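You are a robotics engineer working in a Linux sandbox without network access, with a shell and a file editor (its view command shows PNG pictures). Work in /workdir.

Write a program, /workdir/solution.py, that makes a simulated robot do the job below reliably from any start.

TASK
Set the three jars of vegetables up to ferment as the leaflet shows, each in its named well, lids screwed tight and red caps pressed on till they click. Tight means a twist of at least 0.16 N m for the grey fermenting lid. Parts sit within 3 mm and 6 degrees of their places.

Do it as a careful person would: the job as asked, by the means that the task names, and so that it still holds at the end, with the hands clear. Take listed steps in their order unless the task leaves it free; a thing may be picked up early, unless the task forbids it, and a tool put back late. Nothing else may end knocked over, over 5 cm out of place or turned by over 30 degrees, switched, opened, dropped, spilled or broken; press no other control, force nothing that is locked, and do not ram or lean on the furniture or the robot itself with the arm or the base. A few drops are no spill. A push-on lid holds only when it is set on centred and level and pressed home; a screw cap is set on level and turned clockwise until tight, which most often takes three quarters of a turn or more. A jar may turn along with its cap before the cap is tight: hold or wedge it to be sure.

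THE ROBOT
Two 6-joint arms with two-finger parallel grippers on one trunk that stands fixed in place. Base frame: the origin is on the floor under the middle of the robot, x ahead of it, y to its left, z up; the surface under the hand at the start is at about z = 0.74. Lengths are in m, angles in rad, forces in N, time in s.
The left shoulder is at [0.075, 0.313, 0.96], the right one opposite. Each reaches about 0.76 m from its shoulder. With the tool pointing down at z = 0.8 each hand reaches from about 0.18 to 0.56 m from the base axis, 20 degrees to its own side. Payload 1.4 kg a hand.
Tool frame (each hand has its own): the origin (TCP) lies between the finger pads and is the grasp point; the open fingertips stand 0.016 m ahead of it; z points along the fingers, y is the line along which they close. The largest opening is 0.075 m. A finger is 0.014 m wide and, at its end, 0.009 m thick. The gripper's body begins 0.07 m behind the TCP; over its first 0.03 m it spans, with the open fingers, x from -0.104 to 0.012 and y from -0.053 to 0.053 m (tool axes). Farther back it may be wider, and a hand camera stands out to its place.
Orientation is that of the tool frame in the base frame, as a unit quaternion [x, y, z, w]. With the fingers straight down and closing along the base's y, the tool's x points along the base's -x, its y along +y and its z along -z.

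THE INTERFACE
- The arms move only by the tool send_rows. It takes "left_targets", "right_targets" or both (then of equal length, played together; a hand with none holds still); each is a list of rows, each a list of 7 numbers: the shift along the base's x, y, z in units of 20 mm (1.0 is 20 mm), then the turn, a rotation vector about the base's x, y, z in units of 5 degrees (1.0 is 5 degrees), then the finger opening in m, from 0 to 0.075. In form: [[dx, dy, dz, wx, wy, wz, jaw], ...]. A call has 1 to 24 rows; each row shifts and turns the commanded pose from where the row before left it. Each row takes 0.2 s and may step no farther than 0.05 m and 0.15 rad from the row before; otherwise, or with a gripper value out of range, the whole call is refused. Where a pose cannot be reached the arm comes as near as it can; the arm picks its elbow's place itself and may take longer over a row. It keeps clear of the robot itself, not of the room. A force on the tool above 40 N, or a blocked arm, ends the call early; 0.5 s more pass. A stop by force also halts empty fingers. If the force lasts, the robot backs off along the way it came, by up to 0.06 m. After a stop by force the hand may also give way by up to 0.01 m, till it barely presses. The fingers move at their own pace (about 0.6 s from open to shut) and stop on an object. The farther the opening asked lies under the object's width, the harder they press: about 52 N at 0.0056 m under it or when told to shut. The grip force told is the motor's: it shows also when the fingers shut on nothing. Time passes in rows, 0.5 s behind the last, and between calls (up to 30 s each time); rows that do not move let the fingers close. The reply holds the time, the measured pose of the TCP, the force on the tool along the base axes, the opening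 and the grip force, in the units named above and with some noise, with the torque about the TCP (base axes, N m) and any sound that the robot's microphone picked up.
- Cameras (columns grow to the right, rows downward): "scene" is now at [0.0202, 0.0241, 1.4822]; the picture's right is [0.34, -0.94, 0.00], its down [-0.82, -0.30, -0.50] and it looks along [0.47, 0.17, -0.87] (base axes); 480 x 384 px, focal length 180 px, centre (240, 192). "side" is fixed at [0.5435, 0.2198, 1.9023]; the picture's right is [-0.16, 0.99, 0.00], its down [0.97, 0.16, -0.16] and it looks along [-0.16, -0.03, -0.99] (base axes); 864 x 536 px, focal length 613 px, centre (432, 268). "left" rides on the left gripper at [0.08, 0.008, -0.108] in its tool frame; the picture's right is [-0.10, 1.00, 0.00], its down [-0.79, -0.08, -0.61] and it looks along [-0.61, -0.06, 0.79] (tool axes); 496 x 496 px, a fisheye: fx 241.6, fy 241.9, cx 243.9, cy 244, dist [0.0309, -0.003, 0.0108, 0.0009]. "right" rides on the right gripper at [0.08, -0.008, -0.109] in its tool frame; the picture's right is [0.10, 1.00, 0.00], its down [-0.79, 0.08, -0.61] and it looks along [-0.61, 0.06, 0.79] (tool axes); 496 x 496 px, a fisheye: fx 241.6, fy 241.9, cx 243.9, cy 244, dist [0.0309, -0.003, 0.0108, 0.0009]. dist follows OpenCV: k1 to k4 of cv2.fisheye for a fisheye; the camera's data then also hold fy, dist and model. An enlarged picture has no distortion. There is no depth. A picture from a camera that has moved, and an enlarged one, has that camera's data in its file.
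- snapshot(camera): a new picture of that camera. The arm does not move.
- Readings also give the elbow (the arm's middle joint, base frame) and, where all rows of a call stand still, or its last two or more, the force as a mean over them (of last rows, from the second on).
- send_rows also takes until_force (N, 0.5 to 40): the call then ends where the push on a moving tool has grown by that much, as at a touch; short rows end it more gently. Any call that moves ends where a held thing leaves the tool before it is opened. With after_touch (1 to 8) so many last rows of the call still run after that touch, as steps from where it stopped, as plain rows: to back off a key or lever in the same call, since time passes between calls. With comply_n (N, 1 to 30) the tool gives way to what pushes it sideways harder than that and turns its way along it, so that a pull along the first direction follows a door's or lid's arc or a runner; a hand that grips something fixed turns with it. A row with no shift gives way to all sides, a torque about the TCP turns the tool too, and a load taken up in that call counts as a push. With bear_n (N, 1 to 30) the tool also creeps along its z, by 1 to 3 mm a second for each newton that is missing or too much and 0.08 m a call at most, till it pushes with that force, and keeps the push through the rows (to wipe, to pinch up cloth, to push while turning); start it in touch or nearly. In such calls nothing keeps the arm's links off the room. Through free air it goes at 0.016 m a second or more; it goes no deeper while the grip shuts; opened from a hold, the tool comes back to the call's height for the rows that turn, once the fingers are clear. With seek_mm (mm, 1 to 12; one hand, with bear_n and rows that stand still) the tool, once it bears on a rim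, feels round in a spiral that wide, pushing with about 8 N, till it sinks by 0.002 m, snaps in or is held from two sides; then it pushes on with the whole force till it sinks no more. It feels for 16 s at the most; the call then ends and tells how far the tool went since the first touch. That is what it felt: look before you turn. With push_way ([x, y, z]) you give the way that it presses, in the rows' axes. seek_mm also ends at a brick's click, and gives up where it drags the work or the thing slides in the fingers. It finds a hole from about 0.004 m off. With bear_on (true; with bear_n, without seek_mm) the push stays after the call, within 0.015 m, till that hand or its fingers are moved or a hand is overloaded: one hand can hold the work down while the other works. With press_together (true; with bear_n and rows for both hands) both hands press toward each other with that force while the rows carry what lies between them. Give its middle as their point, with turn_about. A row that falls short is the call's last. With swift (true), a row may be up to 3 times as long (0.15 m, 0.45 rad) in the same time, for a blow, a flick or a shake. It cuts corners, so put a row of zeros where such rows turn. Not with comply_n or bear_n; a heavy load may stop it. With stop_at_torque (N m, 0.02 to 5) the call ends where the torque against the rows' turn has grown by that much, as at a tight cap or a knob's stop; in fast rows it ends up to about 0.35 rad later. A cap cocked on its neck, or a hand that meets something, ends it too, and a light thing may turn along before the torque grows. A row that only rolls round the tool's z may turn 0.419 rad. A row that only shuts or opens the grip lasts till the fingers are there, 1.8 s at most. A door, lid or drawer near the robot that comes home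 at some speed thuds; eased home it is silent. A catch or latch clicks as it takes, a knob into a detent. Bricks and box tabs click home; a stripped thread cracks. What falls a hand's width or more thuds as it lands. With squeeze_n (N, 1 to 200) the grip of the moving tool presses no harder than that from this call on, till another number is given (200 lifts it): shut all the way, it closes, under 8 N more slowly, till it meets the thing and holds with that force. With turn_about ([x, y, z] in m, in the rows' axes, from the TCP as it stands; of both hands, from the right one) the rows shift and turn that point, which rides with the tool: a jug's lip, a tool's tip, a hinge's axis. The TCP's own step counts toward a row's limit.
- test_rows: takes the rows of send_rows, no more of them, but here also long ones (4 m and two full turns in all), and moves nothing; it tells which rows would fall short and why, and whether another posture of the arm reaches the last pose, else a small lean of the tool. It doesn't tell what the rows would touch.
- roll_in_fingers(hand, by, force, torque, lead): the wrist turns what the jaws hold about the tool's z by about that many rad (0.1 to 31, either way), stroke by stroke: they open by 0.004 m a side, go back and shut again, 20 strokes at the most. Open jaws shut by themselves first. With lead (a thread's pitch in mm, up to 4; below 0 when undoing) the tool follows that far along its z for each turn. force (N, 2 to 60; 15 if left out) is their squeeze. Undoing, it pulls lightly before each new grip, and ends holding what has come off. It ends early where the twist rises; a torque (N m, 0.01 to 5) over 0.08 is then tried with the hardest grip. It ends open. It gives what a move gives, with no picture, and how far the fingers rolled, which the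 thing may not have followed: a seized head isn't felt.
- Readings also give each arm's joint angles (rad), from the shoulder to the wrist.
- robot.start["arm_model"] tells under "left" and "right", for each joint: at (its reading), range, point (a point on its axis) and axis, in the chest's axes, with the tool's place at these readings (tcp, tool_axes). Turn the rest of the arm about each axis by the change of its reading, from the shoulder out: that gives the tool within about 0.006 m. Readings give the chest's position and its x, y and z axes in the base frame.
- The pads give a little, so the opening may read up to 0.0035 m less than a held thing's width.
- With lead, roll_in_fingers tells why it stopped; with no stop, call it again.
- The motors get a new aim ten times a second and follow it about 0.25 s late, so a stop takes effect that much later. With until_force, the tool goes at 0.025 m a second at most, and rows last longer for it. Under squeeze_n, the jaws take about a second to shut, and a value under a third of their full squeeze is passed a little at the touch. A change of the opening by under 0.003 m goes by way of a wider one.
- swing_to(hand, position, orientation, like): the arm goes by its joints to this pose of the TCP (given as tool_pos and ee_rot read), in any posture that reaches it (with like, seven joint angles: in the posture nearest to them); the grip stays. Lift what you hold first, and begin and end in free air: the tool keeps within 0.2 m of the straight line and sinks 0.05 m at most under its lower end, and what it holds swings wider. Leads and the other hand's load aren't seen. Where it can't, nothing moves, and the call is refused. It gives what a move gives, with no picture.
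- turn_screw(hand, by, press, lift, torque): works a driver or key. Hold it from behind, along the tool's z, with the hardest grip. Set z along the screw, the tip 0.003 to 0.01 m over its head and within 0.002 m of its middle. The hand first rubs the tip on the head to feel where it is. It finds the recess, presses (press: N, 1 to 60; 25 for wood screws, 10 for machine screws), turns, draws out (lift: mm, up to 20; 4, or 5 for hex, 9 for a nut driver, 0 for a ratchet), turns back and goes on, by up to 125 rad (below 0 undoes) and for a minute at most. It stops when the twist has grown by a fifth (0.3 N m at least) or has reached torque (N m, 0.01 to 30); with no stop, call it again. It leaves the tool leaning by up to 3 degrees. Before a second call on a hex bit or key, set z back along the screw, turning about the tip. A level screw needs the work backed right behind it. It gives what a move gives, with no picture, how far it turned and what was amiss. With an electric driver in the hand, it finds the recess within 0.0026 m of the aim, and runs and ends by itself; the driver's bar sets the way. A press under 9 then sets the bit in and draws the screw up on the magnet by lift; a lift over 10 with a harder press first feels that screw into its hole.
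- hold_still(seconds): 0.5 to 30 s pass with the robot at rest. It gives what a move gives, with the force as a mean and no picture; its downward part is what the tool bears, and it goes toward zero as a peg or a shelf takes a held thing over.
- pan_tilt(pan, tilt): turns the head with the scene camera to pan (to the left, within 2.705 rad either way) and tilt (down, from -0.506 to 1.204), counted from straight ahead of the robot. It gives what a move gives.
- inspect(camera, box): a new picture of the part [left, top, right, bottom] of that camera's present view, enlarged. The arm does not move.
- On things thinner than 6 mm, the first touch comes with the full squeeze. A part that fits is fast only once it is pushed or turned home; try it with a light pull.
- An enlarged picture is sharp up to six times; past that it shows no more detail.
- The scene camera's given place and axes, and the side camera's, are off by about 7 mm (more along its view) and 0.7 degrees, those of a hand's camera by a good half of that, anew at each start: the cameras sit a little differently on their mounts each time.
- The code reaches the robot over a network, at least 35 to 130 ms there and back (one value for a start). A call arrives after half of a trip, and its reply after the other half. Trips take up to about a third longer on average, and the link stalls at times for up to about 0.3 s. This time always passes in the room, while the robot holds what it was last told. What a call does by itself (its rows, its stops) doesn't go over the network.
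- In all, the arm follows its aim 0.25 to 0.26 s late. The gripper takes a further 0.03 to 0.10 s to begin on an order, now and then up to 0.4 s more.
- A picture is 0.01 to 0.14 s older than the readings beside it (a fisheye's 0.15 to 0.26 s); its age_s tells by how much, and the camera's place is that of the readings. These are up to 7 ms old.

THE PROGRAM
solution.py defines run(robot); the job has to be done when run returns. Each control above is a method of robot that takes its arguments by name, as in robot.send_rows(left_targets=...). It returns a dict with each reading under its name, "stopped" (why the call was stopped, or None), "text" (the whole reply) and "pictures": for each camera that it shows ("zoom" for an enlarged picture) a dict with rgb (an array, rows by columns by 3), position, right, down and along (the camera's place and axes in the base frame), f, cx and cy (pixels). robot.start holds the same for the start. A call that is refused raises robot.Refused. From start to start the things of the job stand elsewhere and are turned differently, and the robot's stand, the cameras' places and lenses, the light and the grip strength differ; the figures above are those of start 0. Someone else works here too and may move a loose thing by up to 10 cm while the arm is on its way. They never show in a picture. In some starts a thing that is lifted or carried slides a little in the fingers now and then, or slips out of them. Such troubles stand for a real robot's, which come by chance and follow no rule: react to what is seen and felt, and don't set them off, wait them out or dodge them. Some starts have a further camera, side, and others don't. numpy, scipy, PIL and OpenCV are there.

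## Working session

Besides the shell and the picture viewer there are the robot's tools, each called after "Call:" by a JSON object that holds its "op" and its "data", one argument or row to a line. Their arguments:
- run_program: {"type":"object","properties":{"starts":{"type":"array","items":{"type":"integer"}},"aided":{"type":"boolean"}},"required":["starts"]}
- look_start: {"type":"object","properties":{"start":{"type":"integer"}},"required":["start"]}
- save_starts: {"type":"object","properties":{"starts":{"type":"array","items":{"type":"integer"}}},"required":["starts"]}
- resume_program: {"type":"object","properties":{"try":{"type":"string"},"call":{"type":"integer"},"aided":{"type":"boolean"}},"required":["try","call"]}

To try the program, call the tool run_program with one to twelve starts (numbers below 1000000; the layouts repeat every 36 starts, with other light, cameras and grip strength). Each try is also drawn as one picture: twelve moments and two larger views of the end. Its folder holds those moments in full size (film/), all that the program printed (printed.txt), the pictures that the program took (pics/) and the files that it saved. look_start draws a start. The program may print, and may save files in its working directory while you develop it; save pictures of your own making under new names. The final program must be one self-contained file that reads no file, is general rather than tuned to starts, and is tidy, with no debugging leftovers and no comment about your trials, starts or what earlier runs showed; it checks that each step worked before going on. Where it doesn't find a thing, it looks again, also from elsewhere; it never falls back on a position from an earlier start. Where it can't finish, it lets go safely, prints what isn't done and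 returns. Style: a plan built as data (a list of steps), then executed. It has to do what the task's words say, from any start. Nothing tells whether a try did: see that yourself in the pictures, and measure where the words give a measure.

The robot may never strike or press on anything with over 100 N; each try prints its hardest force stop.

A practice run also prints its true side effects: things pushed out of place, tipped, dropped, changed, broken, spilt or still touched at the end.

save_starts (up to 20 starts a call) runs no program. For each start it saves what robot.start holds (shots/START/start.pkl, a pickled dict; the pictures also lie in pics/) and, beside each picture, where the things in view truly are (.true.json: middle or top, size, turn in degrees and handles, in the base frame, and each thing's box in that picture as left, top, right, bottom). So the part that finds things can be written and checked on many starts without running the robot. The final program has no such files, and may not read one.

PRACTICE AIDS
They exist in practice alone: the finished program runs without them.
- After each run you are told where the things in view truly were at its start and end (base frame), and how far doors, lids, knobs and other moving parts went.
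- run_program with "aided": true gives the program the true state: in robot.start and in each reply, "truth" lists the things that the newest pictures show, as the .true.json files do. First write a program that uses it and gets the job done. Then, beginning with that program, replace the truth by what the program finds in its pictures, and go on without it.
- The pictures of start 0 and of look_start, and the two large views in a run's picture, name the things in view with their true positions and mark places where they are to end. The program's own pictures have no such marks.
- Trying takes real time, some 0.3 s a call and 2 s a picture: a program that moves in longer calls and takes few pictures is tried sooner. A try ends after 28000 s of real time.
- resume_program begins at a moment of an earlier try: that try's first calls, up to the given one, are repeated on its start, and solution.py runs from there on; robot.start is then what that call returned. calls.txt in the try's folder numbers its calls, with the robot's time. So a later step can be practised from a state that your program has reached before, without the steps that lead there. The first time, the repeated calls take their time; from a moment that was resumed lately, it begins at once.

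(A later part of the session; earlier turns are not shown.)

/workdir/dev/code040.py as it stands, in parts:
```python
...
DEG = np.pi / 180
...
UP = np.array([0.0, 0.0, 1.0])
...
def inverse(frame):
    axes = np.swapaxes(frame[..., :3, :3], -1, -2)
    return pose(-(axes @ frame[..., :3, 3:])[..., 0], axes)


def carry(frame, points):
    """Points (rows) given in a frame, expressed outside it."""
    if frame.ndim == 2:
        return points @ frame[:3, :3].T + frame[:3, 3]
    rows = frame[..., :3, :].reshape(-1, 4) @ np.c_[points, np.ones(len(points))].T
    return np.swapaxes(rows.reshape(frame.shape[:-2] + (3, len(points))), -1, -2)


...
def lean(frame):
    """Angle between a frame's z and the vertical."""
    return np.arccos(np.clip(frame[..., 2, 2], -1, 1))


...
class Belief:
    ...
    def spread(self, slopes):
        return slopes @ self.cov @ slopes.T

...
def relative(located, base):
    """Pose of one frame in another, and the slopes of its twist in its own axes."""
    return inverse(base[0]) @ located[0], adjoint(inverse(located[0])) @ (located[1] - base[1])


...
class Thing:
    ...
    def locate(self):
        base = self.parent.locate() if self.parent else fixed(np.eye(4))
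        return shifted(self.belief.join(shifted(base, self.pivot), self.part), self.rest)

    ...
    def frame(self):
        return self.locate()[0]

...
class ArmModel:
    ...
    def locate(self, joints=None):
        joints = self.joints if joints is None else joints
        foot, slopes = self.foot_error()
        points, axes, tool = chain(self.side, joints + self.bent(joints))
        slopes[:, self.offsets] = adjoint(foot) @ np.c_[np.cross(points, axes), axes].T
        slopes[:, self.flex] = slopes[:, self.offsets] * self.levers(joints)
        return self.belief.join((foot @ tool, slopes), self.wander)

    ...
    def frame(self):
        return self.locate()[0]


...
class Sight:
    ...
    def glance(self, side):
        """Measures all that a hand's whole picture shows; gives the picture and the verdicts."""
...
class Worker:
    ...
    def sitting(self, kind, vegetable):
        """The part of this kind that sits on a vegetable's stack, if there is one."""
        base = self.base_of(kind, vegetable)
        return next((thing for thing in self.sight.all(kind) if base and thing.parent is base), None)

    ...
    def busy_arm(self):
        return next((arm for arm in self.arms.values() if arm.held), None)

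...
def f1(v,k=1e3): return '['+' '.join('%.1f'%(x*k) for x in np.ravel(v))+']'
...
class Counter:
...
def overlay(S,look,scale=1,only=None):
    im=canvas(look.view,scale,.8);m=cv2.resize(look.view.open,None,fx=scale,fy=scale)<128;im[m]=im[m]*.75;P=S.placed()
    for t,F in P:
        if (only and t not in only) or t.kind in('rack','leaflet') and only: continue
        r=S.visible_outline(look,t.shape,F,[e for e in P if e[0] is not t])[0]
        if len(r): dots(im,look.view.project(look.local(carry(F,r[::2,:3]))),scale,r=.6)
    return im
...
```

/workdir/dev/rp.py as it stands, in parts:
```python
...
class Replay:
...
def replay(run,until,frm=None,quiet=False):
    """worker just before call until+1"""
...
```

View /workdir/dev/m.png

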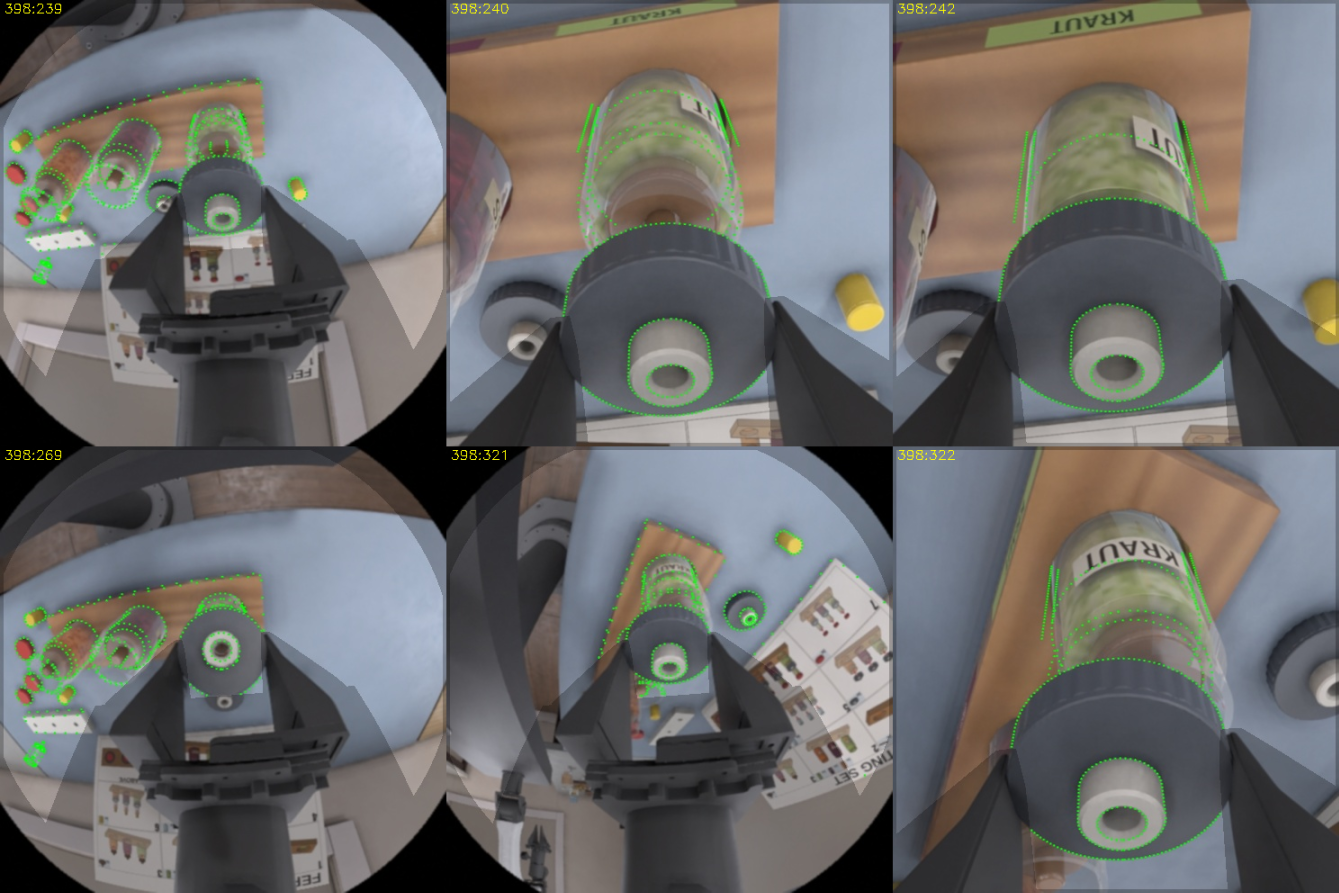

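```bash
cd /workdir/dev; cat src/40_sight.py
```

```text
# ---------------------------------------------------------------------------- seeing

def blueness(tones):
    return tones[..., 1] - tones[..., 0]


class Look:
    """A picture, the way to locate its camera, and the colour that the table has in it."""

    def __init__(self, view, locate, table_tone):
        self.view, self.locate, self.table_tone, self.colours = view, locate, table_tone, {}

    def local(self, points):
        return carry(inverse(self.locate()[0]), points)

    def likeness(self, colour, points):
        """How much the picture has this colour at these points of the room, from 0 to 1."""
        if colour not in self.colours:
            vivid = norm(COLOURS[colour][:2])
            leeway = [0.07 + 0.17 * vivid, 0.07 + 0.17 * vivid, 0.24 + 0.3 * min(vivid, 0.6)]
            apart = (self.view.tone - self.table_tone - COLOURS[colour]) / leeway
            self.colours[colour] = np.exp(-0.5 * (apart ** 2).sum(-1)).astype(np.float32)
        return sample(self.colours[colour], self.view.project(self.local(points)))


@dataclass
class Fit:
    twist: np.ndarray
    information: np.ndarray
    pull: np.ndarray
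    share: float
    points: np.ndarray
    likeness: float = 0.0


def doubt_in(thing, fit):
    """How many times less than usual a fit is to be trusted; rack and leaflet are modelled roughly."""
    return (1 if fit.share > 0.65 else 3) * (5 if thing.kind in ("rack", "leaflet") else 1)


class Sight:
    """Finds the things with the head's and the hands' cameras and keeps track of them."""

    FURNITURE = ("leaflet", "stand", "rack")
    PARTS = ("jar", "cap", "float", "weight", "lid", "airlock")
    HEAD_SPREAD = spreads(7, 14, 0.7, 0.7)

    def __init__(self, robot, belief, arms):
        self.robot, self.belief, self.arms = robot, belief, arms
        self.head = belief.add(self.HEAD_SPREAD)
        self.lens = {name: View(robot.start["pictures"][name]) for name in ("scene", *arms)}
        self.tones, self.table, self.aimed, self.mirages = {}, None, set(), []
        self.things = [Thing(belief, kind) for kind in self.FURNITURE]
        self.things += [Thing(belief, kind, name) for kind in ("well", "jar") for name in VEGETABLES]
        self.things += [Thing(belief, kind) for kind in self.PARTS[1:] for _ in VEGETABLES]

    def all(self, kind):
        return [thing for thing in self.things if thing.kind == kind]

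    def one(self, kind, colour=None):
        return next(thing for thing in self.all(kind) if colour in (None, thing.colour))

    def placed(self):
        """The things whose place is known, with their poses."""
        return [(thing, thing.frame) for thing in self.things if thing.is_known()]

    def lose(self, thing):
        """Forgets where a thing is, and with it all that sat on it."""
        for other in self.things:
            if other.parent is thing:
                self.lose(other)
        thing.last_seen, thing.known, thing.parent, thing.home, thing.strayed = thing.middle, False, None, False, True

    def inside_table(self, points):
        """How far points lie inside the table's edges."""
        sides = unit(np.roll(self.table, -1, 0) - self.table)
        offsets = points[..., None, :2] - self.table
        return (sides[:, 0] * offsets[..., 1] - sides[:, 1] * offsets[..., 0]).min(-1)

    def table_points(self, step, margin=0.0):
        low, high = self.table.min(0), self.table.max(0)
        points = grid(np.arange(low[0], high[0], step), np.arange(low[1], high[1], step), [TABLE_Z])
        return points[self.inside_table(points) > margin]

    def cells(self, across, along, overlap=0.06):
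        """The corners of the table's parts, when it is divided so; they overlap by that share."""
        sides = sorted((self.table[1] - self.table[0], self.table[3] - self.table[0]), key=norm)
        sides = np.array(sides) / [[across], [along]]
        cells = grid(range(across), range(along))[:, None] + grid(*[[-overlap, 1 + overlap]] * 2)
        return np.insert(self.table[0] + cells @ sides, 2, TABLE_Z, axis=-1)

    def onto_furniture(self, points):
        """Points of the table, lifted onto the stand or the rack where they lie under one."""
        for thing, frame in self.placed():
            if thing.kind in ("stand", "rack"):
                under = shape_distance(thing.shape, carry(inverse(frame), points + 0.008 * UP)) < 0
                points = points + under[:, None] * thing.shape.height * UP
        return points

    # ---- taking pictures

    def take(self, camera, box=None):
        if box is None:
            view = View(self.robot.snapshot(camera=camera)["pictures"][camera])
            self.lens[camera] = view
        else:
            view = View(self.robot.inspect(camera=camera, box=[float(edge) for edge in box])["pictures"]["zoom"])
        if camera == "scene":
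            look = Look(view, lambda: self.belief.join(fixed(view.told), self.head), None)
        else:
            arm = self.arms[camera]
            arm.follow(view.told @ inverse(arm.camera_in_tool))
            look = Look(view, arm.locate_camera, None)
        if self.table is None:
            self.table = self.find_table(look)
        points = look.local(self.table_points(0.012))
        tones = sample(view.tone, view.project(points))[view.shows(points)]
        least = blueness(self.tones[camera]) - 0.15 if camera in self.tones else -1.0
        tones = tones[(tones[:, 2] > 3.9) & (blueness(tones) > least)]
        if len(tones) > 40:
            self.tones[camera] = np.median(tones[blueness(tones) > np.percentile(blueness(tones), 80) - 0.06], 0)
        look.table_tone = self.tones.get(camera, self.tones.get("scene"))
        if look.table_tone is None:
            raise Trouble("the table is not in view")
        return look

    def box_round(self, camera, points, least):
        """A box of the camera's shape round these points of its frame, at least that many pixels high."""
        lens = self.lens[camera]
        pixels = lens.project(points)
        shape = lens.size / lens.size[1]
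        half = shape * min(max((np.ptp(pixels, axis=0) / shape).max(), least), 0.75 * lens.size[1]) / 2
        middle = np.clip((pixels.min(0) + pixels.max(0)) / 2, half, lens.size - half)
        return np.r_[middle - half, middle + half]

    @staticmethod
    def find_table(look):
        """Corners of the table, the bluest patch of its size, counter-clockwise."""
        blue = cv2.GaussianBlur(blueness(look.view.tone), (0, 0), 0.7)
        xs, ys = span(0.7, 0.01), span(1.3, 0.01)
        cells, size = grid(xs, ys, [0.0]), (TABLE_SIZE / 0.01).round().astype(int)
        level, best = None, (-np.inf, None)
        for frame in pose([0.55, 0.2, TABLE_Z]) @ spin(span(25 * DEG, 1 * DEG)):
            points = look.local(carry(frame, cells))
            shown, values = look.view.shows(points), sample(blue, look.view.project(points))
            level = np.percentile(values[shown], 92) - 0.15 if level is None else level
            votes = (((values - level) / 0.08).clip(-1, 1) * shown).reshape(len(xs), len(ys))
            score = cv2.boxFilter(votes, -1, size[::-1].tolist(), borderType=cv2.BORDER_CONSTANT)
            best = max(best, (score.max(), frame @ pose(cells[score.argmax()])), key=lambda choice: choice[0])
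        if best[0] < 0:
            raise Trouble("the table is not in view")
        return carry(best[1], np.c_[[(-1, -1), (1, -1), (1, 1), (-1, 1)] * TABLE_SIZE / 2, np.zeros(4)])[:, :2]

    # ---- measuring things that are roughly known

    def unhidden(self, look, points, others):
        """Which of these points of the room the picture shows, given the other things."""
        camera = look.locate()[0]
        shown = look.view.shows(carry(inverse(camera), points))
        middle, eye = points.mean(0), camera[:3, 3]
        reach, way = norm(points - middle, axis=1).max() + 0.11, unit(eye - middle)
        for other, frame in others:
            if other.shape.prism or norm(np.cross(frame[:3, 3] - middle, way)) < reach:
                local = carry(inverse(frame), np.r_[points, [eye]])
                shown &= ~hidden_by(other.shape, local[:-1], local[-1])
        return shown

    @staticmethod
    def is_veiled(look, thing, others):
        """Whether a thing is seen through the wall of a clear one, other than its own base."""
        ray = np.linspace(thing.middle, look.locate()[0][:3, 3], 60)
        return any(shape_distance(other.shape, carry(inverse(frame), ray)).min() < 0.003 for other, frame in others
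                   if other.kind in ("jar", "airlock") and other is not thing.parent and not thing.shape.prism)

    def visible_outline(self, look, shape, frame, others):
        """The rows of a shape's outline that show with it at this pose, and their share of all."""
        eye = (inverse(frame) @ look.locate()[0])[:3, 3]
        rows = outline(shape, eye, 2.5 * norm(eye) / look.view.focal[0])
        shown = self.unhidden(look, carry(frame, rows[:, :3]), others)
        return rows[shown], shown.mean()

    def fit(self, look, thing, frame, prior, others):
        """Fits a thing's outline, starting from this pose in the room."""
        camera = look.locate()[0]
        seen = inverse(camera) @ frame
        rows = self.visible_outline(look, thing.shape, frame, others)[0]
        twist = search_outline(look.view, seen, rows, prior) if len(rows) >= 10 else np.zeros(6)
        fit = Fit(*fit_outline(look.view, seen, lambda at: self.visible_outline(look, thing.shape, camera @ at, others)[0],
                               twist, prior, (2.0, 1.3, 1.0)))
        if thing.shape.dye and not (thing.known and thing.parent):
            points = carry(frame @ nudge(fit.twist), np.array(thing.shape.dye) * MM)
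            likeness = look.likeness(thing.colour, points)[self.unhidden(look, points, others)]
            if len(likeness) > 3:
                fit.likeness = likeness.mean()
                fit.share *= min((0.65 if thing.known else 0.4) + 2 * fit.likeness, 1.0)
        return fit

    def absorb(self, look, seen, slopes, fit, doubt=1.0):
        """Takes a fit in, no firmer than the outline's model deserves."""
        points = carry(seen, fit.points)
        middle, size = points.mean(0), norm(points.std(0))
        blur = doubt * np.hypot(0.3 * norm(middle) / look.view.focal[0], 0.12 * MM)
        floor = np.diag([blur ** 2] * 3 + [(1.5 * blur / size) ** 2] * 3)
        floor[:3, :3] += np.outer(middle, middle) * (0.7 * blur / size) ** 2
        about = adjoint(inverse(seen) @ pose(middle))
        damping = np.linalg.inv(np.eye(6) + fit.information @ about @ floor @ about.T)
        self.belief.absorb(slopes, damping @ fit.information, damping @ fit.pull)

    def measure(self, look, thing, placed):
        """Whether a thing is where it is thought to be, or close by; None if the picture cannot tell."""
        others = [entry for entry in placed if entry[0] is not thing]
        frame = thing.frame
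        seen, slopes = relative(thing.locate(), look.locate())
        rows, showing = self.visible_outline(look, thing.shape, frame, others)
        if len(rows) < 16 or (showing < 0.3 and not thing.shape.prism):
            return None
        fit = self.fit(look, thing, frame, self.belief.spread(slopes), others)
        if fit.share < 0.7 and showing > 0.5:
            play = slopes[:, thing.part] * thing.play
            wider = self.fit(look, thing, frame, self.belief.spread(slopes) + play @ play.T, others)
            if wider.share > max(fit.share + 0.15, 0.6):
                self.belief.loosen(thing.part, thing.play)
                fit = wider
        thing.match = fit.share
        if fit.share < 0.45:
            plain = showing > 0.7 and len(rows) > 30 and not self.is_veiled(look, thing, others)
            return False if plain and fit.share * fit.likeness < 0.15 else None
        self.absorb(look, seen, slopes, fit, doubt_in(thing, fit))
        return True

    def register(self, look, placed):
        """Lays the outlines of all things on the picture at once, where the camera's place is too vague."""
        outlines = {}
        for thing, frame in placed:
            if thing.kind not in ("rack", "leaflet") and not thing.in_hand():
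                rows = self.visible_outline(look, thing.shape, frame, [entry for entry in placed if entry[0] is not thing])[0]
                outlines[thing] = np.c_[carry(frame, rows[:, :3]), rows[:, 3:] @ frame[:3, :3].T]
        world = np.concatenate([np.zeros((0, 6)), *outlines.values()])
        if len(world) < 60 or sum(len(rows) > 10 for rows in outlines.values()) < 2:
            return
        frame, moves = max(outlines, key=lambda thing: len(outlines[thing]) * (thing.kind != "stand")).locate()
        moves = np.r_[(adjoint(pose(-frame[:3, 3])) @ moves)[:3], 0 * moves[3:]]
        seen, slopes = relative((np.eye(4), moves), look.locate())
        prior, flow = self.belief.spread(slopes), look.view.flow(seen, world[::10, :3])
        if np.einsum("nij,jk,nik->", flow, prior, flow) / len(flow) < 6 ** 2:
            return
        twist = search_outline(look.view, seen, world, prior)
        fit = Fit(*fit_outline(look.view, seen, lambda at: world[look.view.shows(carry(at, world[:, :3]))],
                               twist, prior, (4.0, 3.0, 2.0, 1.5)))
        if fit.share > 0.3:
            self.absorb(look, seen, slopes, fit, 5.0)

    def observe(self, look, things):
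        """Measures these things in one picture; tells of each whether it is there."""
        self.register(look, self.placed())
        verdicts = {}
        for thing in things:
            if thing.is_known():
                verdicts[thing] = self.measure(look, thing, self.placed())
        return verdicts

    # ---- finding things anew

    def scan(self, look, thing, places, stance):
        """The best of these places for a thing in one stance: a list of (score, pose)."""
        shape, camera = thing.shape, look.locate()[0]
        places = places[look.view.shows(look.local(places + (stance @ [0, 0, shape.height / 2, 1])[:3]))]
        colour = np.ones(len(places))
        if shape.dye:
            dye = carry(stance, np.array(shape.dye) * MM)
            for some in (dye[::len(dye) // 3], dye):
                colour = look.likeness(thing.colour, places[:, None] + some).mean(1) if len(places) else colour
                places, colour = places[colour > 0.2], colour[colour > 0.2]
        if not len(places):
            return []
        best = np.argsort(-colour)[:800 if shape.prism else None]
        places, colour = places[best], colour[best]
        frames = pose(places) @ stance
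        eyes = (inverse(frames) @ camera)[:, :3, 3]
        facing, usual = np.arctan2(eyes[:, 1], eyes[:, 0]), np.median(eyes, 0)
        turned = frames @ spin((facing - np.arctan2(usual[1], usual[0])) * (not shape.prism))
        rows = outline(shape, usual, 2 * MM)
        points, pixels, normals = look.view.trace(inverse(camera) @ turned, rows[::max(len(rows) // 60, 1)])
< truncated lines 284-310 >
...     if waiting and merit > (0.45 if shape.dye or lean(frame) > 1 else 0.55) and self.is_vacant(shape, frame, self.placed()):
                self.lay(waiting[-1], frame, 25)
                self.adopt(look, waiting.pop())

    @staticmethod
    def table_spread(shape, frame, across, twirl):
        """Spread of something that rests on the table; upright round things have no turn to speak of."""
        return spreads(across, 0.3, 0.2, twirl if shape.prism or lean(frame) > 1 else 0.0)

    def fit_resting(self, look, thing, frame, others):
        """Fits a thing's outline, taking it to rest on the table close to this pose."""
        about = adjoint(pose(axes=frame[:3, :3].T)) * self.table_spread(thing.shape, frame, 4, 3)
        return self.fit(look, thing, frame, about @ about.T, others)

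    def lay(self, thing, frame, across):
        """Takes a thing to rest on the table, to within so many mm."""
        thing.put(None, frame, self.table_spread(thing.shape, frame, across, 5), self.table_spread(thing.shape, frame, 10, 6))

    def adopt(self, look, thing):
        """Ties a thing that was just found to the picture that it was found in."""
        seen, slopes = relative(thing.locate(), look.locate())
        play = slopes[:, thing.part] * thing.play / 8
        others = [entry for entry in self.placed() if entry[0] is not thing]
        fit = self.fit(look, thing, thing.frame, play @ play.T + 1e-8 * np.eye(6), others)
        self.absorb(look, seen, slopes, fit, doubt_in(thing, fit) * (3 if thing.kind == "stand" else 1))

    @staticmethod
    def is_vacant(shape, frame, placed):
        """Whether a shape at this pose would leave the known things their room."""
        core = [(0, 0, shape.height / 2 / MM)] + [point for radius, bottom, top in shape.bodies
                                                  for point in ring(0.7 * radius, (bottom + top) / 2, 6)]
        core = carry(frame, np.array(core) * MM)
        return all(shape_distance(other.shape, carry(inverse(at), core)).min() > 0 for other, at in placed)

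    def is_mirage(self, shape, frame):
        """Whether a close look has already shown that no such thing rests so."""
        return any(other is shape and norm((frame - at) @ [0, 0, shape.height / 2, 1]) < 0.02 and frame[:3, 2] @ at[:3, 2] > 0.7
                   for other, at in self.mirages)

    def missing(self, kind):
        """Groups of like things of a kind whose place is not known."""
        lost = [thing for thing in self.all(kind) if not thing.known]
        return [[thing for thing in lost if thing.colour == colour] for colour in dict.fromkeys(t.colour for t in lost)]

    def unexplained(self, look):
        """A picture with only those lines left that may lie over the table and belong to no known thing."""
        corners = np.c_[self.table, np.full(4, TABLE_Z)]
        free = look.view.silhouette(look.local((corners[:, None] + np.array([(0, 0, 0), *ring(0.02, 0.035, 4)])).reshape(-1, 3)))
        for thing, frame in self.placed():
            if thing.kind != "well":
                free &= ~look.view.silhouette(look.local(carry(frame, hull_of(thing.shape))))
        return Look(look.view.only(free), look.locate, look.table_tone)

    @staticmethod
    def promising(looks, thing, places, stance):
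        """The places, best first, over which a picture shows the thing's colour or, for a clear one, edges unaccounted for."""
        shape = thing.shape
        height = carry(stance, np.mean(shape.dye, 0) * MM if shape.dye else 0.65 * shape.height * UP)[2]
        points, promise = places + height * UP, np.zeros(len(places))
        for look in looks:
            local = look.local(points)
            if shape.dye:
                aside = shape.bodies[0][0] * 0.7 * MM * np.array(ring(1, 0, 3))
                likely = look.likeness(thing.colour, points[:, None] + aside).mean(1)
            else:
                blur = 7 * MM * look.view.focal[0] / np.median(local[:, 2].clip(0.1))
                likely = sample(cv2.GaussianBlur(norm(look.view.lines, axis=2), (0, 0), blur), look.view.project(local))
            promise = np.maximum(promise, likely * look.view.shows(local))
        return places[np.argsort(-promise)[:(promise > 0.16).sum()]]

    def search(self, looks, kinds, near=None, fallen=False):
        """Finds what is missing of these kinds in these pictures; if asked, near a point, and also what has fallen over."""
        for wanted in [group for kind in kinds for group in self.missing(kind)]:
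            thing, shape = wanted[0], wanted[0].shape
            rests = looks if shape.dye else [self.unexplained(look) for look in looks]
            places = self.table_points(0.008 if shape.prism else 0.0035)
            if near is not None:
                places = places[norm(places[:, :2] - near[:2], axis=1) < 0.2]
            if shape.prism:
                foot = hull_of(shape)[hull_of(shape)[:, 2] == 0]
                places = places[self.unhidden(looks[0], places + shape.dye[0][2] * MM * UP, self.placed())]
                trials = [(places[self.inside_table(places[:, None] + carry(stance, foot)).min(1) > -0.03], stance)
                          for stance in spin(span(0.7 if thing.kind == "leaflet" else np.pi / 2, 0.05))]
            else:
                trials, places = [], self.onto_furniture(places)
                for angle in (0, *shape.falls * fallen):
                    ways = stances(shape, [angle])
                    likely = self.promising(rests, thing, places[::2 if len(ways) > 1 and shape.dye else 1], ways[0])
                    trials += [(likely[:None if len(ways) == 1 or shape.dye else 900], stance) for stance in ways]
            self.discover(looks, rests, wanted, trials)

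    def name_wells(self, looks):
        """Gives each well of the stand the vegetable whose colour its floor has."""
        stand = self.one("stand")
        seats = pose([[0, step * WELL_PITCH, WELL_FLOOR] for step in (-1, 0, 1)])
        floors = carry(stand.frame @ seats, np.array(ring(8, 0)) * MM)
        likeness = np.max([[(look.likeness(name, floors) * look.view.shows(look.local(floors))).mean(1)
                            for name in VEGETABLES] for look in looks], 0)
        order = max(itertools.permutations(range(3)), key=lambda order: likeness[range(3), order].sum())
        if np.sort(likeness[range(3), order])[1] < 0.15:
            raise Trouble("the wells' colours are not to be seen")
        for name, index in zip(VEGETABLES, order):
            self.one("well", name).put(stand, seats[index], spreads(0.15, 0.1, 0.1), np.zeros(6))

    def gauge_head(self, look):
        """Learns from the stand's size in an enlarged picture how far along its view the head's camera sits."""
        stand = self.one("stand")
        self.belief.loosen(self.head, [0, 0, self.HEAD_SPREAD[2], 0, 0, 0])
        self.belief.loosen(stand.part, stand.play / 2)
        self.measure(look, stand, self.placed())

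    def unsettle(self, share):
        """Grows less sure of the cameras, the arms and the things' places, in case an early fit was a false one."""
        self.belief.loosen(self.head, share * self.HEAD_SPREAD)
        for arm in self.arms.values():
            self.belief.loosen(arm.offsets, np.full(6, share * 0.02))
            self.belief.loosen(arm.foot, share * arm.FOOT_SPREAD)
        for thing in self.things:
            if thing.known and not isinstance(thing.parent, Thing):
                self.belief.loosen(thing.part, share * thing.play)

    def survey(self):
        """Checks all things with the head's camera and looks for the missing; the arms must be aside."""
        camera = self.take("scene").locate()[0]
        stand = self.one("stand")
        before = stand.frame

        def zoom(corners):
            return self.take("scene", self.box_round("scene", carry(inverse(camera), np.r_[corners, corners + 0.08 * UP]), 70))

        whole = zoom(self.cells(1, 1)[0])
        for thing, there in self.observe(whole, [self.one(kind) for kind in self.FURNITURE]).items():
            thing.known = there is not False
        self.search([whole], self.FURNITURE)
        if not stand.known:
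            raise Trouble("the stand is not to be seen")
        if (stand.frame.T @ before)[0, 0] < 0:
            stand.rest = stand.rest @ spin(np.pi)
        if not self.one("well").known:
            self.gauge_head(zoom(carry(stand.frame, hull_of(stand.shape))))
        looks = [zoom(corners) for corners in self.cells(2, 3)]
        if not self.one("well").known:
            self.name_wells(looks)
        verdicts = [self.observe(look, self.things) for look in looks]
        for thing in self.things:
            said = [verdict.get(thing) for verdict in verdicts]
            if (thing.parent is None or thing.kind == "cap") and not thing.shape.prism and False in said and True not in said:
                self.lose(thing)
        self.search(looks, self.PARTS)
        self.search(looks, [kind for kind in self.PARTS if SHAPES[kind].dye and any(thing.strayed for thing in self.all(kind))],
                    fallen=True)

    # ---- the hands' cameras

    def hand_look(self, side, box=None):
        """A picture of a hand's camera in which the gripper itself is left out."""
        arm = self.arms[side]
        if side not in self.aimed:
            self.aim_camera(arm)
        look = self.take(side, box)
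        tool = relative(arm.locate(), look.locate())[0]
        for corners in (on_finger(FINGER_HULL, arm.opening, 1), on_finger(FINGER_HULL, arm.opening, -1), np.array(PALM_HULL) * MM):
            look.view.open[look.view.silhouette(carry(tool, corners))] = 0
        return look

    def aim_camera(self, arm):
        """Learns from the open fingertips how a hand's camera sits on its mount."""
        rows = finger_outline(arm.opening)
        look = self.take(arm.side, self.box_round(arm.side, carry(inverse(arm.camera_in_tool), rows[:, :3]), 200))
        seen, slopes = relative(arm.locate(), look.locate())
        prior = self.belief.spread(slopes)
        twist = search_outline(look.view, seen, rows, prior)
        fit = Fit(*fit_outline(look.view, seen, lambda at: rows, twist, prior, (4.0, 3.0, 2.0, 1.3, 1.0)))
        if fit.share > 0.7:
            self.absorb(look, seen, slopes, fit)
            self.aimed.add(arm.side)

    def glance(self, side):
        """Measures all that a hand's whole picture shows; gives the picture and the verdicts."""
        look = self.hand_look(side)
        eye = look.locate()[0][:3, 3]
        near = [thing for thing, frame in self.placed()
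                if thing.kind not in ("rack", "leaflet") and norm(frame[:3, 3] - eye) < 0.5]
        plainness = {"stand": 0, "well": 2, "jar": 2, "airlock": 3}
        return look, self.observe(look, sorted(near, key=lambda thing: (plainness.get(thing.kind, 1), norm(thing.middle - eye))))

    def comb(self, side, middle):
        """Looks for all that is missing in a hand's enlarged pictures of the table round a point."""
        whole = self.glance(side)[0]
        camera = self.arms[side].locate_camera()[0]
        for corners in sorted(self.cells(4, 10, 0.2), key=lambda corners: norm(corners.mean(0) - middle))[:4]:
            if any(self.missing(kind) for kind in self.PARTS):
                look = self.hand_look(side, self.box_round(side, carry(inverse(camera), corners), 120))
                self.search([look], self.PARTS, corners.mean(0), fallen=True)
        self.search([whole], ["jar"], middle, fallen=True)

    def close_look(self, side, things, margin):
        """An enlarged picture of these things from a hand's camera."""
        camera = self.arms[side].locate_camera()[0]
        points = np.concatenate([carry(thing.frame, outline(thing.shape, (inverse(thing.frame) @ camera)[:3, 3], 0.004)[:, :3])
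                                 for thing in things])
        points = (points[:, None] + margin * np.r_[np.eye(3), -np.eye(3)]).reshape(-1, 3)
        return self.hand_look(side, self.box_round(side, carry(inverse(camera), points), 120))

    def peer(self, side, things, context=(), margin=0.01):
        """Measures these things in an enlarged picture of a hand's camera."""
        return self.observe(self.close_look(side, things, margin), [*context, *things])

    def follow_slide(self, side, thing):
        """Looks whether a held part has turned in the fingers or slid down; if so, that is taken in."""
        look, others = self.close_look(side, [thing], 0.03), [entry for entry in self.placed() if entry[0] is not thing]
        slopes = relative(thing.locate(), look.locate())[1]
        play = slopes[:, thing.part] * thing.play
        frames = raised(thing.frame, [0.0, 0.0, -0.01, -0.02, -0.03])
        fits = [self.fit(look, thing, frame, self.belief.spread(slopes) + wide ** 2 * play @ play.T, others)
                for frame, wide in zip(frames, (0.0, 2.5, 1.0, 1.0, 1.0))]
        fit, frame = max(zip(fits, frames), key=lambda choice: choice[0].share)
        if fit.share > max(fits[0].share + 0.08, 0.5):
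            thing.rest = thing.rest @ inverse(thing.frame) @ frame @ nudge(fit.twist)
            self.belief.loosen(thing.part, thing.play / 2)

    def rests_otherwise(self, side, thing):
        """Whether a close picture shows that a part stands or lies in another way; if so, that is taken in."""
        shape, others = thing.shape, [entry for entry in self.placed() if entry[0] is not thing]
        look = self.close_look(side, [thing], 0.01 + 0.3 * shape.height * (lean(thing.frame) > 1))
        places = self.onto_furniture(thing.middle * [1, 1, 0] + grid(span(0.03, 0.003), span(0.03, 0.003), [TABLE_Z]))
        frames, plainest = [], shape.lathes[0].profile
        for angle in (0, *shape.falls):
            finds = [find for stance in stances(shape, [angle]) for find in self.scan(look, thing, places, stance)[:2]]
            frames += [frame for _, frame in sorted(finds, key=lambda find: -find[0])[:4]]
        frames += [frame @ pose(height * UP, turn(np.pi * frame[2, :3])) for frame in [thing.frame, *frames]
                   if abs(frame[2, 2]) < 0.1 for height in {shape.height, (plainest[0][1] + plainest[-1][1]) * MM}]
        frames = [thing.frame] + [frame for frame in frames if self.is_vacant(shape, frame, others)]
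        fits = [self.fit_resting(look, thing, frame, others) for frame in frames]
        distances = norm(look.local(np.array(frames)[:, :3, 3]), axis=1)
        evidence = distances / distances[0] * [len(fit.points) * (fit.share - 0.25) for fit in fits]
        fit, frame = fits[evidence.argmax()], frames[evidence.argmax()]
        if fit.share < 0.6 or evidence.max() < max(thing.conviction * evidence[0], 25) or frame[:3, 2] @ frames[0][:3, 2] > 0.9:
            return False
        self.lay(thing, frame @ nudge(fit.twist), 5)
        self.adopt(look, thing)
        thing.conviction *= 1.12
        return True
```

```bash
cd /workdir/runs/040_start398; awk '/^STEP lid for the kraut/{exit} {print}' log.txt | grep -E 'look|STEP|PICK' | cut -c1-220 | tail -75
```

```text
  look 35 sta:0.98 flo:0.88 wei:0.96 wel:0.99 air:0.47 
  look 36 flo:0.97[-0.4 0.1 1.6] 
  look 39 flo:0.94[-0.0 0.0 0.8] 
  look 45 sta:0.98 flo:0.99 wei:0.84 lid:0.96 lid:0.87 wei:0.86 lid:0.79 jar:0.83 wel:0.99 
  look 46 flo:1.00[-0.2 0.1 1.3] 
  look 54 flo:1.00[0.3 0.9 2.3] 
STEP jar for the kraut  try 0 call 54 cpu 35 wall 162
PICK jar left at[441.5 489.9 792.4] cost 0.02 tilt 15 short 0.0 place False
  look 56 wei:0.91 flo:0.99 wei:0.88 lid:0.92 wei:0.77 jar:0.71 jar:0.75 
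  look 57 jar:0.84[-0.2 -0.6 0.0] 
  look 59 jar:0.87[1.4 -0.7 0.1] 
  look 64 sta:0.90 wei:0.92 flo:1.00 lid:0.80 lid:0.89 wei:0.78 flo:1.00 cap:0.96 jar:0.64 wel:0.88 wel:1.00 wel:0.99 jar:0.84 
  look 65 wel:0.91[0.1 0.4 0.2] jar:0.83[-0.1 -0.2 0.1] 
  look 67 wel:0.91[-0.3 -0.3 0.4] jar:0.83[-0.0 -0.1 -0.2] 
  look 73 wel:0.77[0.4 0.5 0.4] jar:0.82[0.0 0.0 0.2] 
  look 76 wel:0.84[-1.3 -0.1 1.3] jar:0.87[-1.2 -0.7 0.4] 
STEP jar for the beet  try 0 call 76 cpu 40 wall 202
PICK jar left at[529.4 480.2 792.3] cost 0.02 tilt 15 short 0.0 place False
  look 79 flo:1.00 wei:0.88 wei:0.78 jar:0.75 
  look 80 jar:0.78[0.0 0.3 0.0] 
  look 82 jar:0.85[0.1 0.0 0.3] 
  look 88 sta:0.86 lid:0.79 flo:0.99 flo:0.94 cap:1.00 cap:0.91 cap:1.00 jar:0.60 jar:0.76 wel:0.91 wel:0.81 wel:0.99 air:0.52 
  look 89 wel:0.94[-0.2 0.2 0.1] jar:0.82[0.3 0.0 0.4] 
  look 91 wel:0.87[-0.2 0.1 0.3] jar:0.81[0.2 -0.0 0.1] 
  look 99 wel:0.89[0.0 -0.4 -0.0] jar:0.83[0.2 -0.2 0.0] 
  look 102 wel:0.78[-0.4 0.3 -0.2] jar:0.85[-0.9 -0.1 1.0] 
STEP jar for the carrot  try 0 call 102 cpu 45 wall 243
PICK jar left at[252.4 575.7 792.4] cost 0.01 tilt 15 short 0.0 place False
  look 104 wei:0.92 wei:0.99 flo:0.99 jar:0.80 
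  look 105 jar:0.88[-0.3 -0.7 0.3] 
  look 107 jar:0.82[-0.1 0.4 0.3] 
  look 113 sta:0.86 flo:0.99 lid:0.74 lid:0.85 lid:0.93 cap:1.00 jar:0.72 jar:0.75 wel:0.94 wel:0.88 air:0.58 
  look 114 wel:0.87[-0.2 0.1 0.1] jar:0.76[0.4 0.5 0.2] 
  look 116 wel:0.84[0.5 0.4 0.6] jar:0.79[0.1 0.1 0.1] 
  look 123 wel:0.84[-0.5 -0.7 1.0] jar:0.83[0.1 0.1 -0.0] 
  look 126 wel:0.82[-0.7 0.7 0.1] jar:0.85[0.5 -0.1 0.5] 
STEP weight for the kraut  try 0 call 126 cpu 49 wall 292
PICK weight left at[332.6 411.7 755.0] cost 0.15 tilt 15 short 0.0 place False
  look 128 sta:0.92 wei:0.80 lid:0.90 lid:0.48 wei:0.88 jar:0.85 wel:0.85 
  look 129 wei:0.86[0.4 0.1 -0.9] 
  look 132 wei:0.65[-0.2 0.1 -0.2] 
  look 137 sta:0.83 wei:0.89 lid:0.84 flo:0.92 flo:0.97 lid:0.85 flo:0.74 wei:0.79 cap:1.00 jar:0.67 jar:0.78 wel:0.82 wel:0.87 jar:0.67 wel:0.63 
  look 138 jar:0.80[-1.7 0.0 0.9] wei:0.85[0.5 0.1 -0.5] 
  look 140 jar:0.78[-1.4 0.0 0.4] wei:0.85[0.1 -0.0 -0.1] 
  look 143 jar:0.84[-0.3 0.3 0.6] wei:0.85[-0.5 0.1 -2.8] 
  look 149 jar:0.83[0.3 -0.7 0.4] wei:0.73[-0.2 0.1 -0.5] 
STEP weight for the beet  try 0 call 149 cpu 53 wall 329
PICK weight left at[413.9 606.9 754.6] cost 0.16 tilt 15 short 0.0 place False
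  look 151 wei:0.89 wei:0.89 
  look 152 wei:0.87[0.4 0.3 -0.7] 
  look 154 wei:0.86[1.5 -1.3 -0.1] 
  look 160 sta:0.84 wei:0.75 wei:0.76 lid:0.91 lid:0.88 flo:0.99 flo:0.99 flo:0.83 cap:1.00 cap:1.00 jar:0.58 jar:0.73 jar:0.74 wel:0.90 wel:0.83 wel:0.84 
  look 161 jar:0.81[-0.5 0.8 0.5] wei:0.83[0.6 -0.3 -0.9] 
  look 163 jar:0.83[0.1 1.2 0.5] wei:0.83[0.2 -0.0 -0.3] 
  look 167 jar:0.84[-0.2 -0.4 0.1] wei:0.80[-0.1 0.1 0.1] 
  look 174 jar:0.84[-0.5 0.7 0.7] wei:0.77[0.2 0.1 -0.1] 
STEP weight for the carrot  try 0 call 174 cpu 58 wall 366
PICK weight left at[635.2 553.3 754.6] cost 1.43 tilt 40 short 0.0 place ('[390.0 -245.0 740.0]', '[0.0 0.0 1.0]')
  look 177 wei:0.90[3.2 -0.6 -1.8] 
  look 178 wei:0.84[0.6 0.2 -0.1] 
  look 181 wei:0.76[0.5 0.0 0.6] 
  look 186 cap:0.98 wei:0.94 air:0.82 air:0.61 air:0.68 
  look 187 wei:0.86[0.7 -0.8 -0.2] 
  look 195 wei:0.83[-0.8 1.4 1.6] 
PICK weight right at[393.4 -246.3 754.8] cost 0.15 tilt 15 short 0.0 place False
  look 201 sta:0.72 flo:0.90 cap:0.99 wei:0.57 cap:0.97 flo:0.92 cap:1.00 lid:0.91 wei:0.66 lid:0.78 lid:0.85 jar:0.71 wel:0.84 jar:0.71 wel:0.54 
  look 203 wei:0.91[-3.0 0.2 2.3] cap:1.00 cap:1.00 cap:1.00 flo:1.00 lid:0.80 wel:0.73 air:0.73 air:0.72 air:0.83 
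  look 205 wei:0.93 cap:1.00 cap:1.00 cap:1.00 flo:0.95 lid:0.70 air:0.76 air:0.84 
  look 206 wei:0.87[-1.3 -0.1 0.2] 
  look 208 wei:0.76[0.7 0.1 -0.7] 
  look 213 sta:0.94[-1.5 1.6 2.1] wei:0.84 flo:1.00 cap:0.99 wei:0.69 flo:0.99 cap:0.99 lid:0.89 wei:0.72 lid:0.94 jar:0.73 wel:0.81 jar:0.74 wel:0.72 jar:0.49 
  look 214 jar:0.85[-0.9 -0.8 1.4] wei:0.85[-0.4 -0.8 1.0] 
  look 216 jar:0.86[1.2 -1.0 1.0] wei:0.83[-0.1 -0.0 0.0] 
  look 219 jar:0.85[-1.0 -1.4 -0.0] wei:0.83[-0.2 -0.3 0.3] 
  look 225 jar:0.86[0.4 -0.8 -0.2] wei:0.74[-0.5 -0.7 -0.7] 
```

```bash
cd /workdir/dev; cat src/30_belief.py; cat > w18.py <<'E'
import sys,os
name_,n=sys.argv[1],int(sys.argv[2]);veg=sys.argv[3]
import rp
from rp import *
W=replay(name_,n-1,quiet=True);S=W.sight;S.robot=Counter(Replay(name_,n-1),n-1);rp.LOG=open(os.devnull,'w')
arm=W.busy_arm();jar=W.sitting('jar',veg)
def state(tag):
    seen,sl=relative(jar.locate(),arm.locate());sd=np.sqrt(np.diag(S.belief.spread(sl)))
    r=inverse(jar.parent.frame)@jar.frame
    print(f'{tag:22s} tool',f1(arm.frame[:3,3]),'jar top',f1(carry(jar.frame,.1*UP)),'in well',f1(r[:3,3]),'lean %.1f'%(lean(r)/DEG),'jartop in tool',f1(carry(seen,.1*UP)),'sd',f1(sd[:3]),f1(sd[3:],1/DEG))
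state('before')
m=S.measure;reg=S.register
def meas(look,t,placed):
    v=m(look,t,placed)
    if v is not None: state(f'{t.kind} {t.colour[:5]} {t.match:.2f}')
    return v
S.measure=meas
def r2(look,placed): reg(look,placed);state('register')
S.register=r2
look,v=S.glance(arm.side)
cv2.imwrite('m.png',overlay(S,look,3)[150:900,150:1100])
E
CODE=code040.py python w18.py 040_start398 239 kraut 2>&1 | tail -30
```

```text
# ---------------------------------------------------------------------------- what is known

class Belief:
    """One Gaussian over all small unknowns: errors of arms and cameras, places of things."""

    SIZE = 320

    def __init__(self):
        self.mean, self.cov, self.used = np.zeros(self.SIZE), np.zeros((self.SIZE, self.SIZE)), 0

    def add(self, spread):
        part = slice(self.used, self.used + len(spread))
        self.used = part.stop
        self.loosen(part, spread, keep=0.0)
        return part

    def loosen(self, part, spread, keep=1.0):
        """Keeps a share of what is known of a part, and adds this spread to it."""
        self.mean[part] *= keep
        self.cov[part] *= keep
        self.cov[:, part] *= keep
        self.cov[part, part] += np.diag(np.square(spread))

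    def spread(self, slopes):
        return slopes @ self.cov @ slopes.T

    def absorb(self, slopes, information, pull):
        """Takes in a measurement of slopes @ error, given as an information matrix and vector."""
        shared = self.cov @ slopes.T
        gain = shared @ np.linalg.inv(np.eye(len(pull)) + information @ slopes @ shared)
        self.mean += gain @ pull
        self.cov -= gain @ information @ shared.T
        self.cov = (self.cov + self.cov.T) / 2

    def join(self, located, part):
        """Appends a part's small shift and turn to a (pose, slopes) pair."""
        frame, slopes = located[0] @ nudge(self.mean[part]), located[1].copy()
        slopes[:, part] += adjoint(frame)
        return frame, slopes


def fixed(frame):
    return frame, np.zeros((6, Belief.SIZE))


def shifted(located, frame):
    return located[0] @ frame, located[1]


def relative(located, base):
    """Pose of one frame in another, and the slopes of its twist in its own axes."""
    return inverse(base[0]) @ located[0], adjoint(inverse(located[0])) @ (located[1] - base[1])


def spreads(across, up, tilt, twirl=0.0):
    """Spread of a pose, from mm and degrees."""
    return np.array([across * MM, across * MM, up * MM, tilt * DEG, tilt * DEG, twirl * DEG])


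class Thing:
    """Something on the table, on another thing or in a hand."""

    def __init__(self, belief, kind, colour=None):
        self.belief, self.kind, self.colour, self.shape = belief, kind, colour or kind, SHAPES[kind]
        self.part = belief.add(np.zeros(6))
        self.parent, self.pivot, self.rest = None, np.eye(4), np.eye(4)
        self.known, self.home, self.play = False, False, np.zeros(6)
        self.last_seen, self.match, self.strayed = np.zeros(3), 1.0, False
        self.conviction = 1.04    # how much better another stance must fit before it is believed

    def put(self, parent, seat, spread, play, pivot=None):
        """Takes it to be at seat in the parent's frame, to within spread, or play if it is disturbed.

        Both are about pivot, in that frame's axes.
        """
        self.parent, self.known, self.home, self.play = parent, True, False, play
        self.pivot = pose(seat[:3, 3] if pivot is None else pivot)
        self.rest = inverse(self.pivot) @ seat
        self.belief.loosen(self.part, spread, keep=0.0)

    def locate(self):
        base = self.parent.locate() if self.parent else fixed(np.eye(4))
        return shifted(self.belief.join(shifted(base, self.pivot), self.part), self.rest)

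    @property
    def frame(self):
        return self.locate()[0]

    @property
    def middle(self):
        return (self.frame @ [0, 0, self.shape.height / 2, 1])[:3]

    def is_known(self):
        return self.known and (not isinstance(self.parent, Thing) or self.parent.is_known())

    def in_hand(self):
        return isinstance(self.parent, ArmModel)

    def is_loose(self):
        return self.known and self.parent is None and not self.shape.prism


class ArmModel:
    """Where a hand and its camera truly are, given the motors' readings."""

    WANDER, FOOT_SPREAD = spreads(1.2, 1.2, 0.25, 0.25), spreads(8, 8, 0.6)
    USUAL_LEVERS = np.array([0.0, 0.42, 0.26, 0.03, 0.0, 0.0])

    def __init__(self, belief, side, start):
        self.belief, self.side = belief, side
        self.offsets = belief.add(np.full(6, 0.045))
        self.flex = belief.add([0.0, 0.04, 0.06, 0.06, 0.06, 0.0])
        self.foot = belief.add(self.FOOT_SPREAD)
        self.wander = belief.add(self.WANDER)
        self.mount = belief.add(spreads(4, 9, 0.4, 0.4))
        self.camera_in_tool = inverse(self.read_tool(start)) @ View(start["pictures"][side]).told
        self.joints = solve_joints(side, self.read_tool(start))
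        self.opening = start[side + "_grip_width"]

    def read_tool(self, reply):
        axes = Rotation.from_quat(reply[self.side + "_ee_rot"]).as_matrix()
        return pose(reply[self.side + "_tool_pos"], axes)

    def follow(self, told_tool):
        """Takes a new reading; what the model leaves out changes with the way gone."""
        joints = solve_joints(self.side, told_tool)
        keep = np.exp(-norm(joints - self.joints))
        self.belief.loosen(self.wander, self.WANDER * np.sqrt(1 - keep ** 2), keep)
        self.joints = joints

    def levers(self, joints):
        """The lever of the hand's weight about each joint, less the usual one."""
        points, axes, tool = chain(self.side, joints)
        mass = (tool @ [-0.04, 0, -0.1, 1])[..., None, :3]
        return (axes * np.cross(UP, mass - points)).sum(-1) - self.USUAL_LEVERS

    def bent(self, joints):
        return self.belief.mean[self.offsets] + self.belief.mean[self.flex] * self.levers(joints)

    def foot_error(self):
        foot = pose(ARM_FOOT[self.side])
        return shifted(self.belief.join(fixed(foot), self.foot), inverse(foot))

    def links_at(self, joints):
        """True joint points and tool pose for these readings."""
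        foot = self.foot_error()[0]
        points, _, tool = chain(self.side, joints + self.bent(joints))
        return carry(foot, points), foot @ tool @ nudge(self.belief.mean[self.wander])

    def joints_for(self, tool):
        """Readings at which the tool truly has this pose."""
        plain = inverse(self.foot_error()[0]) @ tool @ inverse(nudge(self.belief.mean[self.wander]))
        true = solve_joints(self.side, plain)
        joints = true - self.bent(true - self.bent(true - self.belief.mean[self.offsets]))
        joints[..., 2] = np.where(true[..., 2] < FOREARM_BEND + 0.1, 0.0, joints[..., 2])
        return joints

    def locate(self, joints=None):
        joints = self.joints if joints is None else joints
        foot, slopes = self.foot_error()
        points, axes, tool = chain(self.side, joints + self.bent(joints))
        slopes[:, self.offsets] = adjoint(foot) @ np.c_[np.cross(points, axes), axes].T
        slopes[:, self.flex] = slopes[:, self.offsets] * self.levers(joints)
        return self.belief.join((foot @ tool, slopes), self.wander)

    def locate_camera(self):
        return self.belief.join(shifted(self.locate(), self.camera_in_tool), self.mount)

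    @property
    def frame(self):
        return self.locate()[0]


before                 tool [317.2 283.6 899.4] jar top [316.1 282.9 850.4] in well [-0.5 -1.3 0.6] lean 0.2 jartop in tool [9.5 -0.9 48.1] sd [1.5 1.5 1.2] [0.3 0.3 0.4]
register               tool [317.3 283.7 899.5] jar top [316.1 282.9 850.4] in well [-0.5 -1.3 0.6] lean 0.2 jartop in tool [9.5 -1.1 48.1] sd [1.5 1.5 1.2] [0.3 0.3 0.4]
stand stand 0.85       tool [317.0 283.3 900.0] jar top [316.1 282.9 850.4] in well [-0.5 -1.3 0.6] lean 0.2 jartop in tool [9.4 -0.6 48.7] sd [0.8 0.7 0.9] [0.3 0.3 0.3]
lid lid 0.85           tool [317.1 283.3 900.0] jar top [316.1 282.9 850.4] in well [-0.5 -1.3 0.6] lean 0.2 jartop in tool [9.4 -0.6 48.7] sd [0.8 0.7 0.9] [0.3 0.3 0.3]
weight weigh 0.61      tool [317.0 283.3 900.0] jar top [316.1 282.9 850.4] in well [-0.5 -1.2 0.6] lean 0.2 jartop in tool [9.3 -0.6 48.7] sd [0.7 0.7 0.8] [0.3 0.3 0.3]
weight weigh 0.63      tool [317.0 283.4 899.8] jar top [316.1 282.9 850.4] in well [-0.5 -1.2 0.6] lean 0.2 jartop in tool [9.3 -0.7 48.5] sd [0.7 0.7 0.8] [0.3 0.3 0.3]
weight weigh 0.66      tool [317.0 283.4 899.7] jar top [316.1 282.9 850.4] in well [-0.5 -1.2 0.6] lean 0.2 jartop in tool [9.3 -0.7 48.4] sd [0.7 0.6 0.7] [0.3 0.3 0.3]
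lid lid 0.86           tool [317.0 283.4 899.7] jar top [316.1 282.9 850.4] in well [-0.5 -1.2 0.6] lean 0.2 jartop in tool [9.3 -0.6 48.4] sd [0.7 0.6 0.7] [0.3 0.3 0.3]
float float 0.92       tool [317.1 283.2 899.9] jar top [316.1 282.9 850.4] in well [-0.5 -1.2 0.6] lean 0.2 jartop in tool [9.4 -0.6 48.6] sd [0.7 0.6 0.6] [0.2 0.3 0.3]
float float 0.98       tool [317.1 283.3 899.9] jar top [316.1 282.9 850.4] in well [-0.5 -1.2 0.6] lean 0.2 jartop in tool [9.4 -0.6 48.6] sd [0.7 0.6 0.6] [0.2 0.3 0.3]
float float 0.80       tool [317.0 283.3 899.9] jar top [316.1 282.9 850.4] in well [-0.5 -1.2 0.6] lean 0.2 jartop in tool [9.4 -0.6 48.6] sd [0.7 0.6 0.6] [0.2 0.3 0.3]
cap cap 1.00           tool [317.0 283.3 899.9] jar top [316.1 282.9 850.4] in well [-0.5 -1.2 0.6] lean 0.2 jartop in tool [9.4 -0.6 48.6] sd [0.7 0.6 0.6] [0.2 0.3 0.3]
jar kraut 0.66         tool [317.1 283.3 899.9] jar top [302.2 284.6 844.1] in well [-4.9 -0.7 -5.2] lean 5.3 jartop in tool [24.4 0.2 52.4] sd [1.1 1.0 1.3] [0.6 0.7 0.3]
jar beet 0.74          tool [317.2 283.4 899.9] jar top [302.3 284.8 844.1] in well [-4.8 -0.6 -5.3] lean 5.3 jartop in tool [24.4 0.2 52.4] sd [1.1 1.0 1.3] [0.6 0.7 0.3]
well beet 0.86         tool [317.2 283.4 899.9] jar top [302.3 284.7 844.1] in well [-4.8 -0.7 -5.3] lean 5.3 jartop in tool [24.4 0.2 52.4] sd [1.1 1.0 1.3] [0.6 0.7 0.3]
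jar carro 0.57         tool [317.2 283.4 899.8] jar top [302.3 284.7 844.1] in well [-4.8 -0.7 -5.3] lean 5.3 jartop in tool [24.4 0.2 52.4] sd [1.1 1.0 1.3] [0.6 0.7 0.3]
well carro 0.67        tool [317.3 283.4 899.8] jar top [302.3 284.7 844.0] in well [-4.8 -0.7 -5.3] lean 5.3 jartop in tool [24.4 0.2 52.4] sd [1.1 1.0 1.3] [0.6 0.7 0.3]
```

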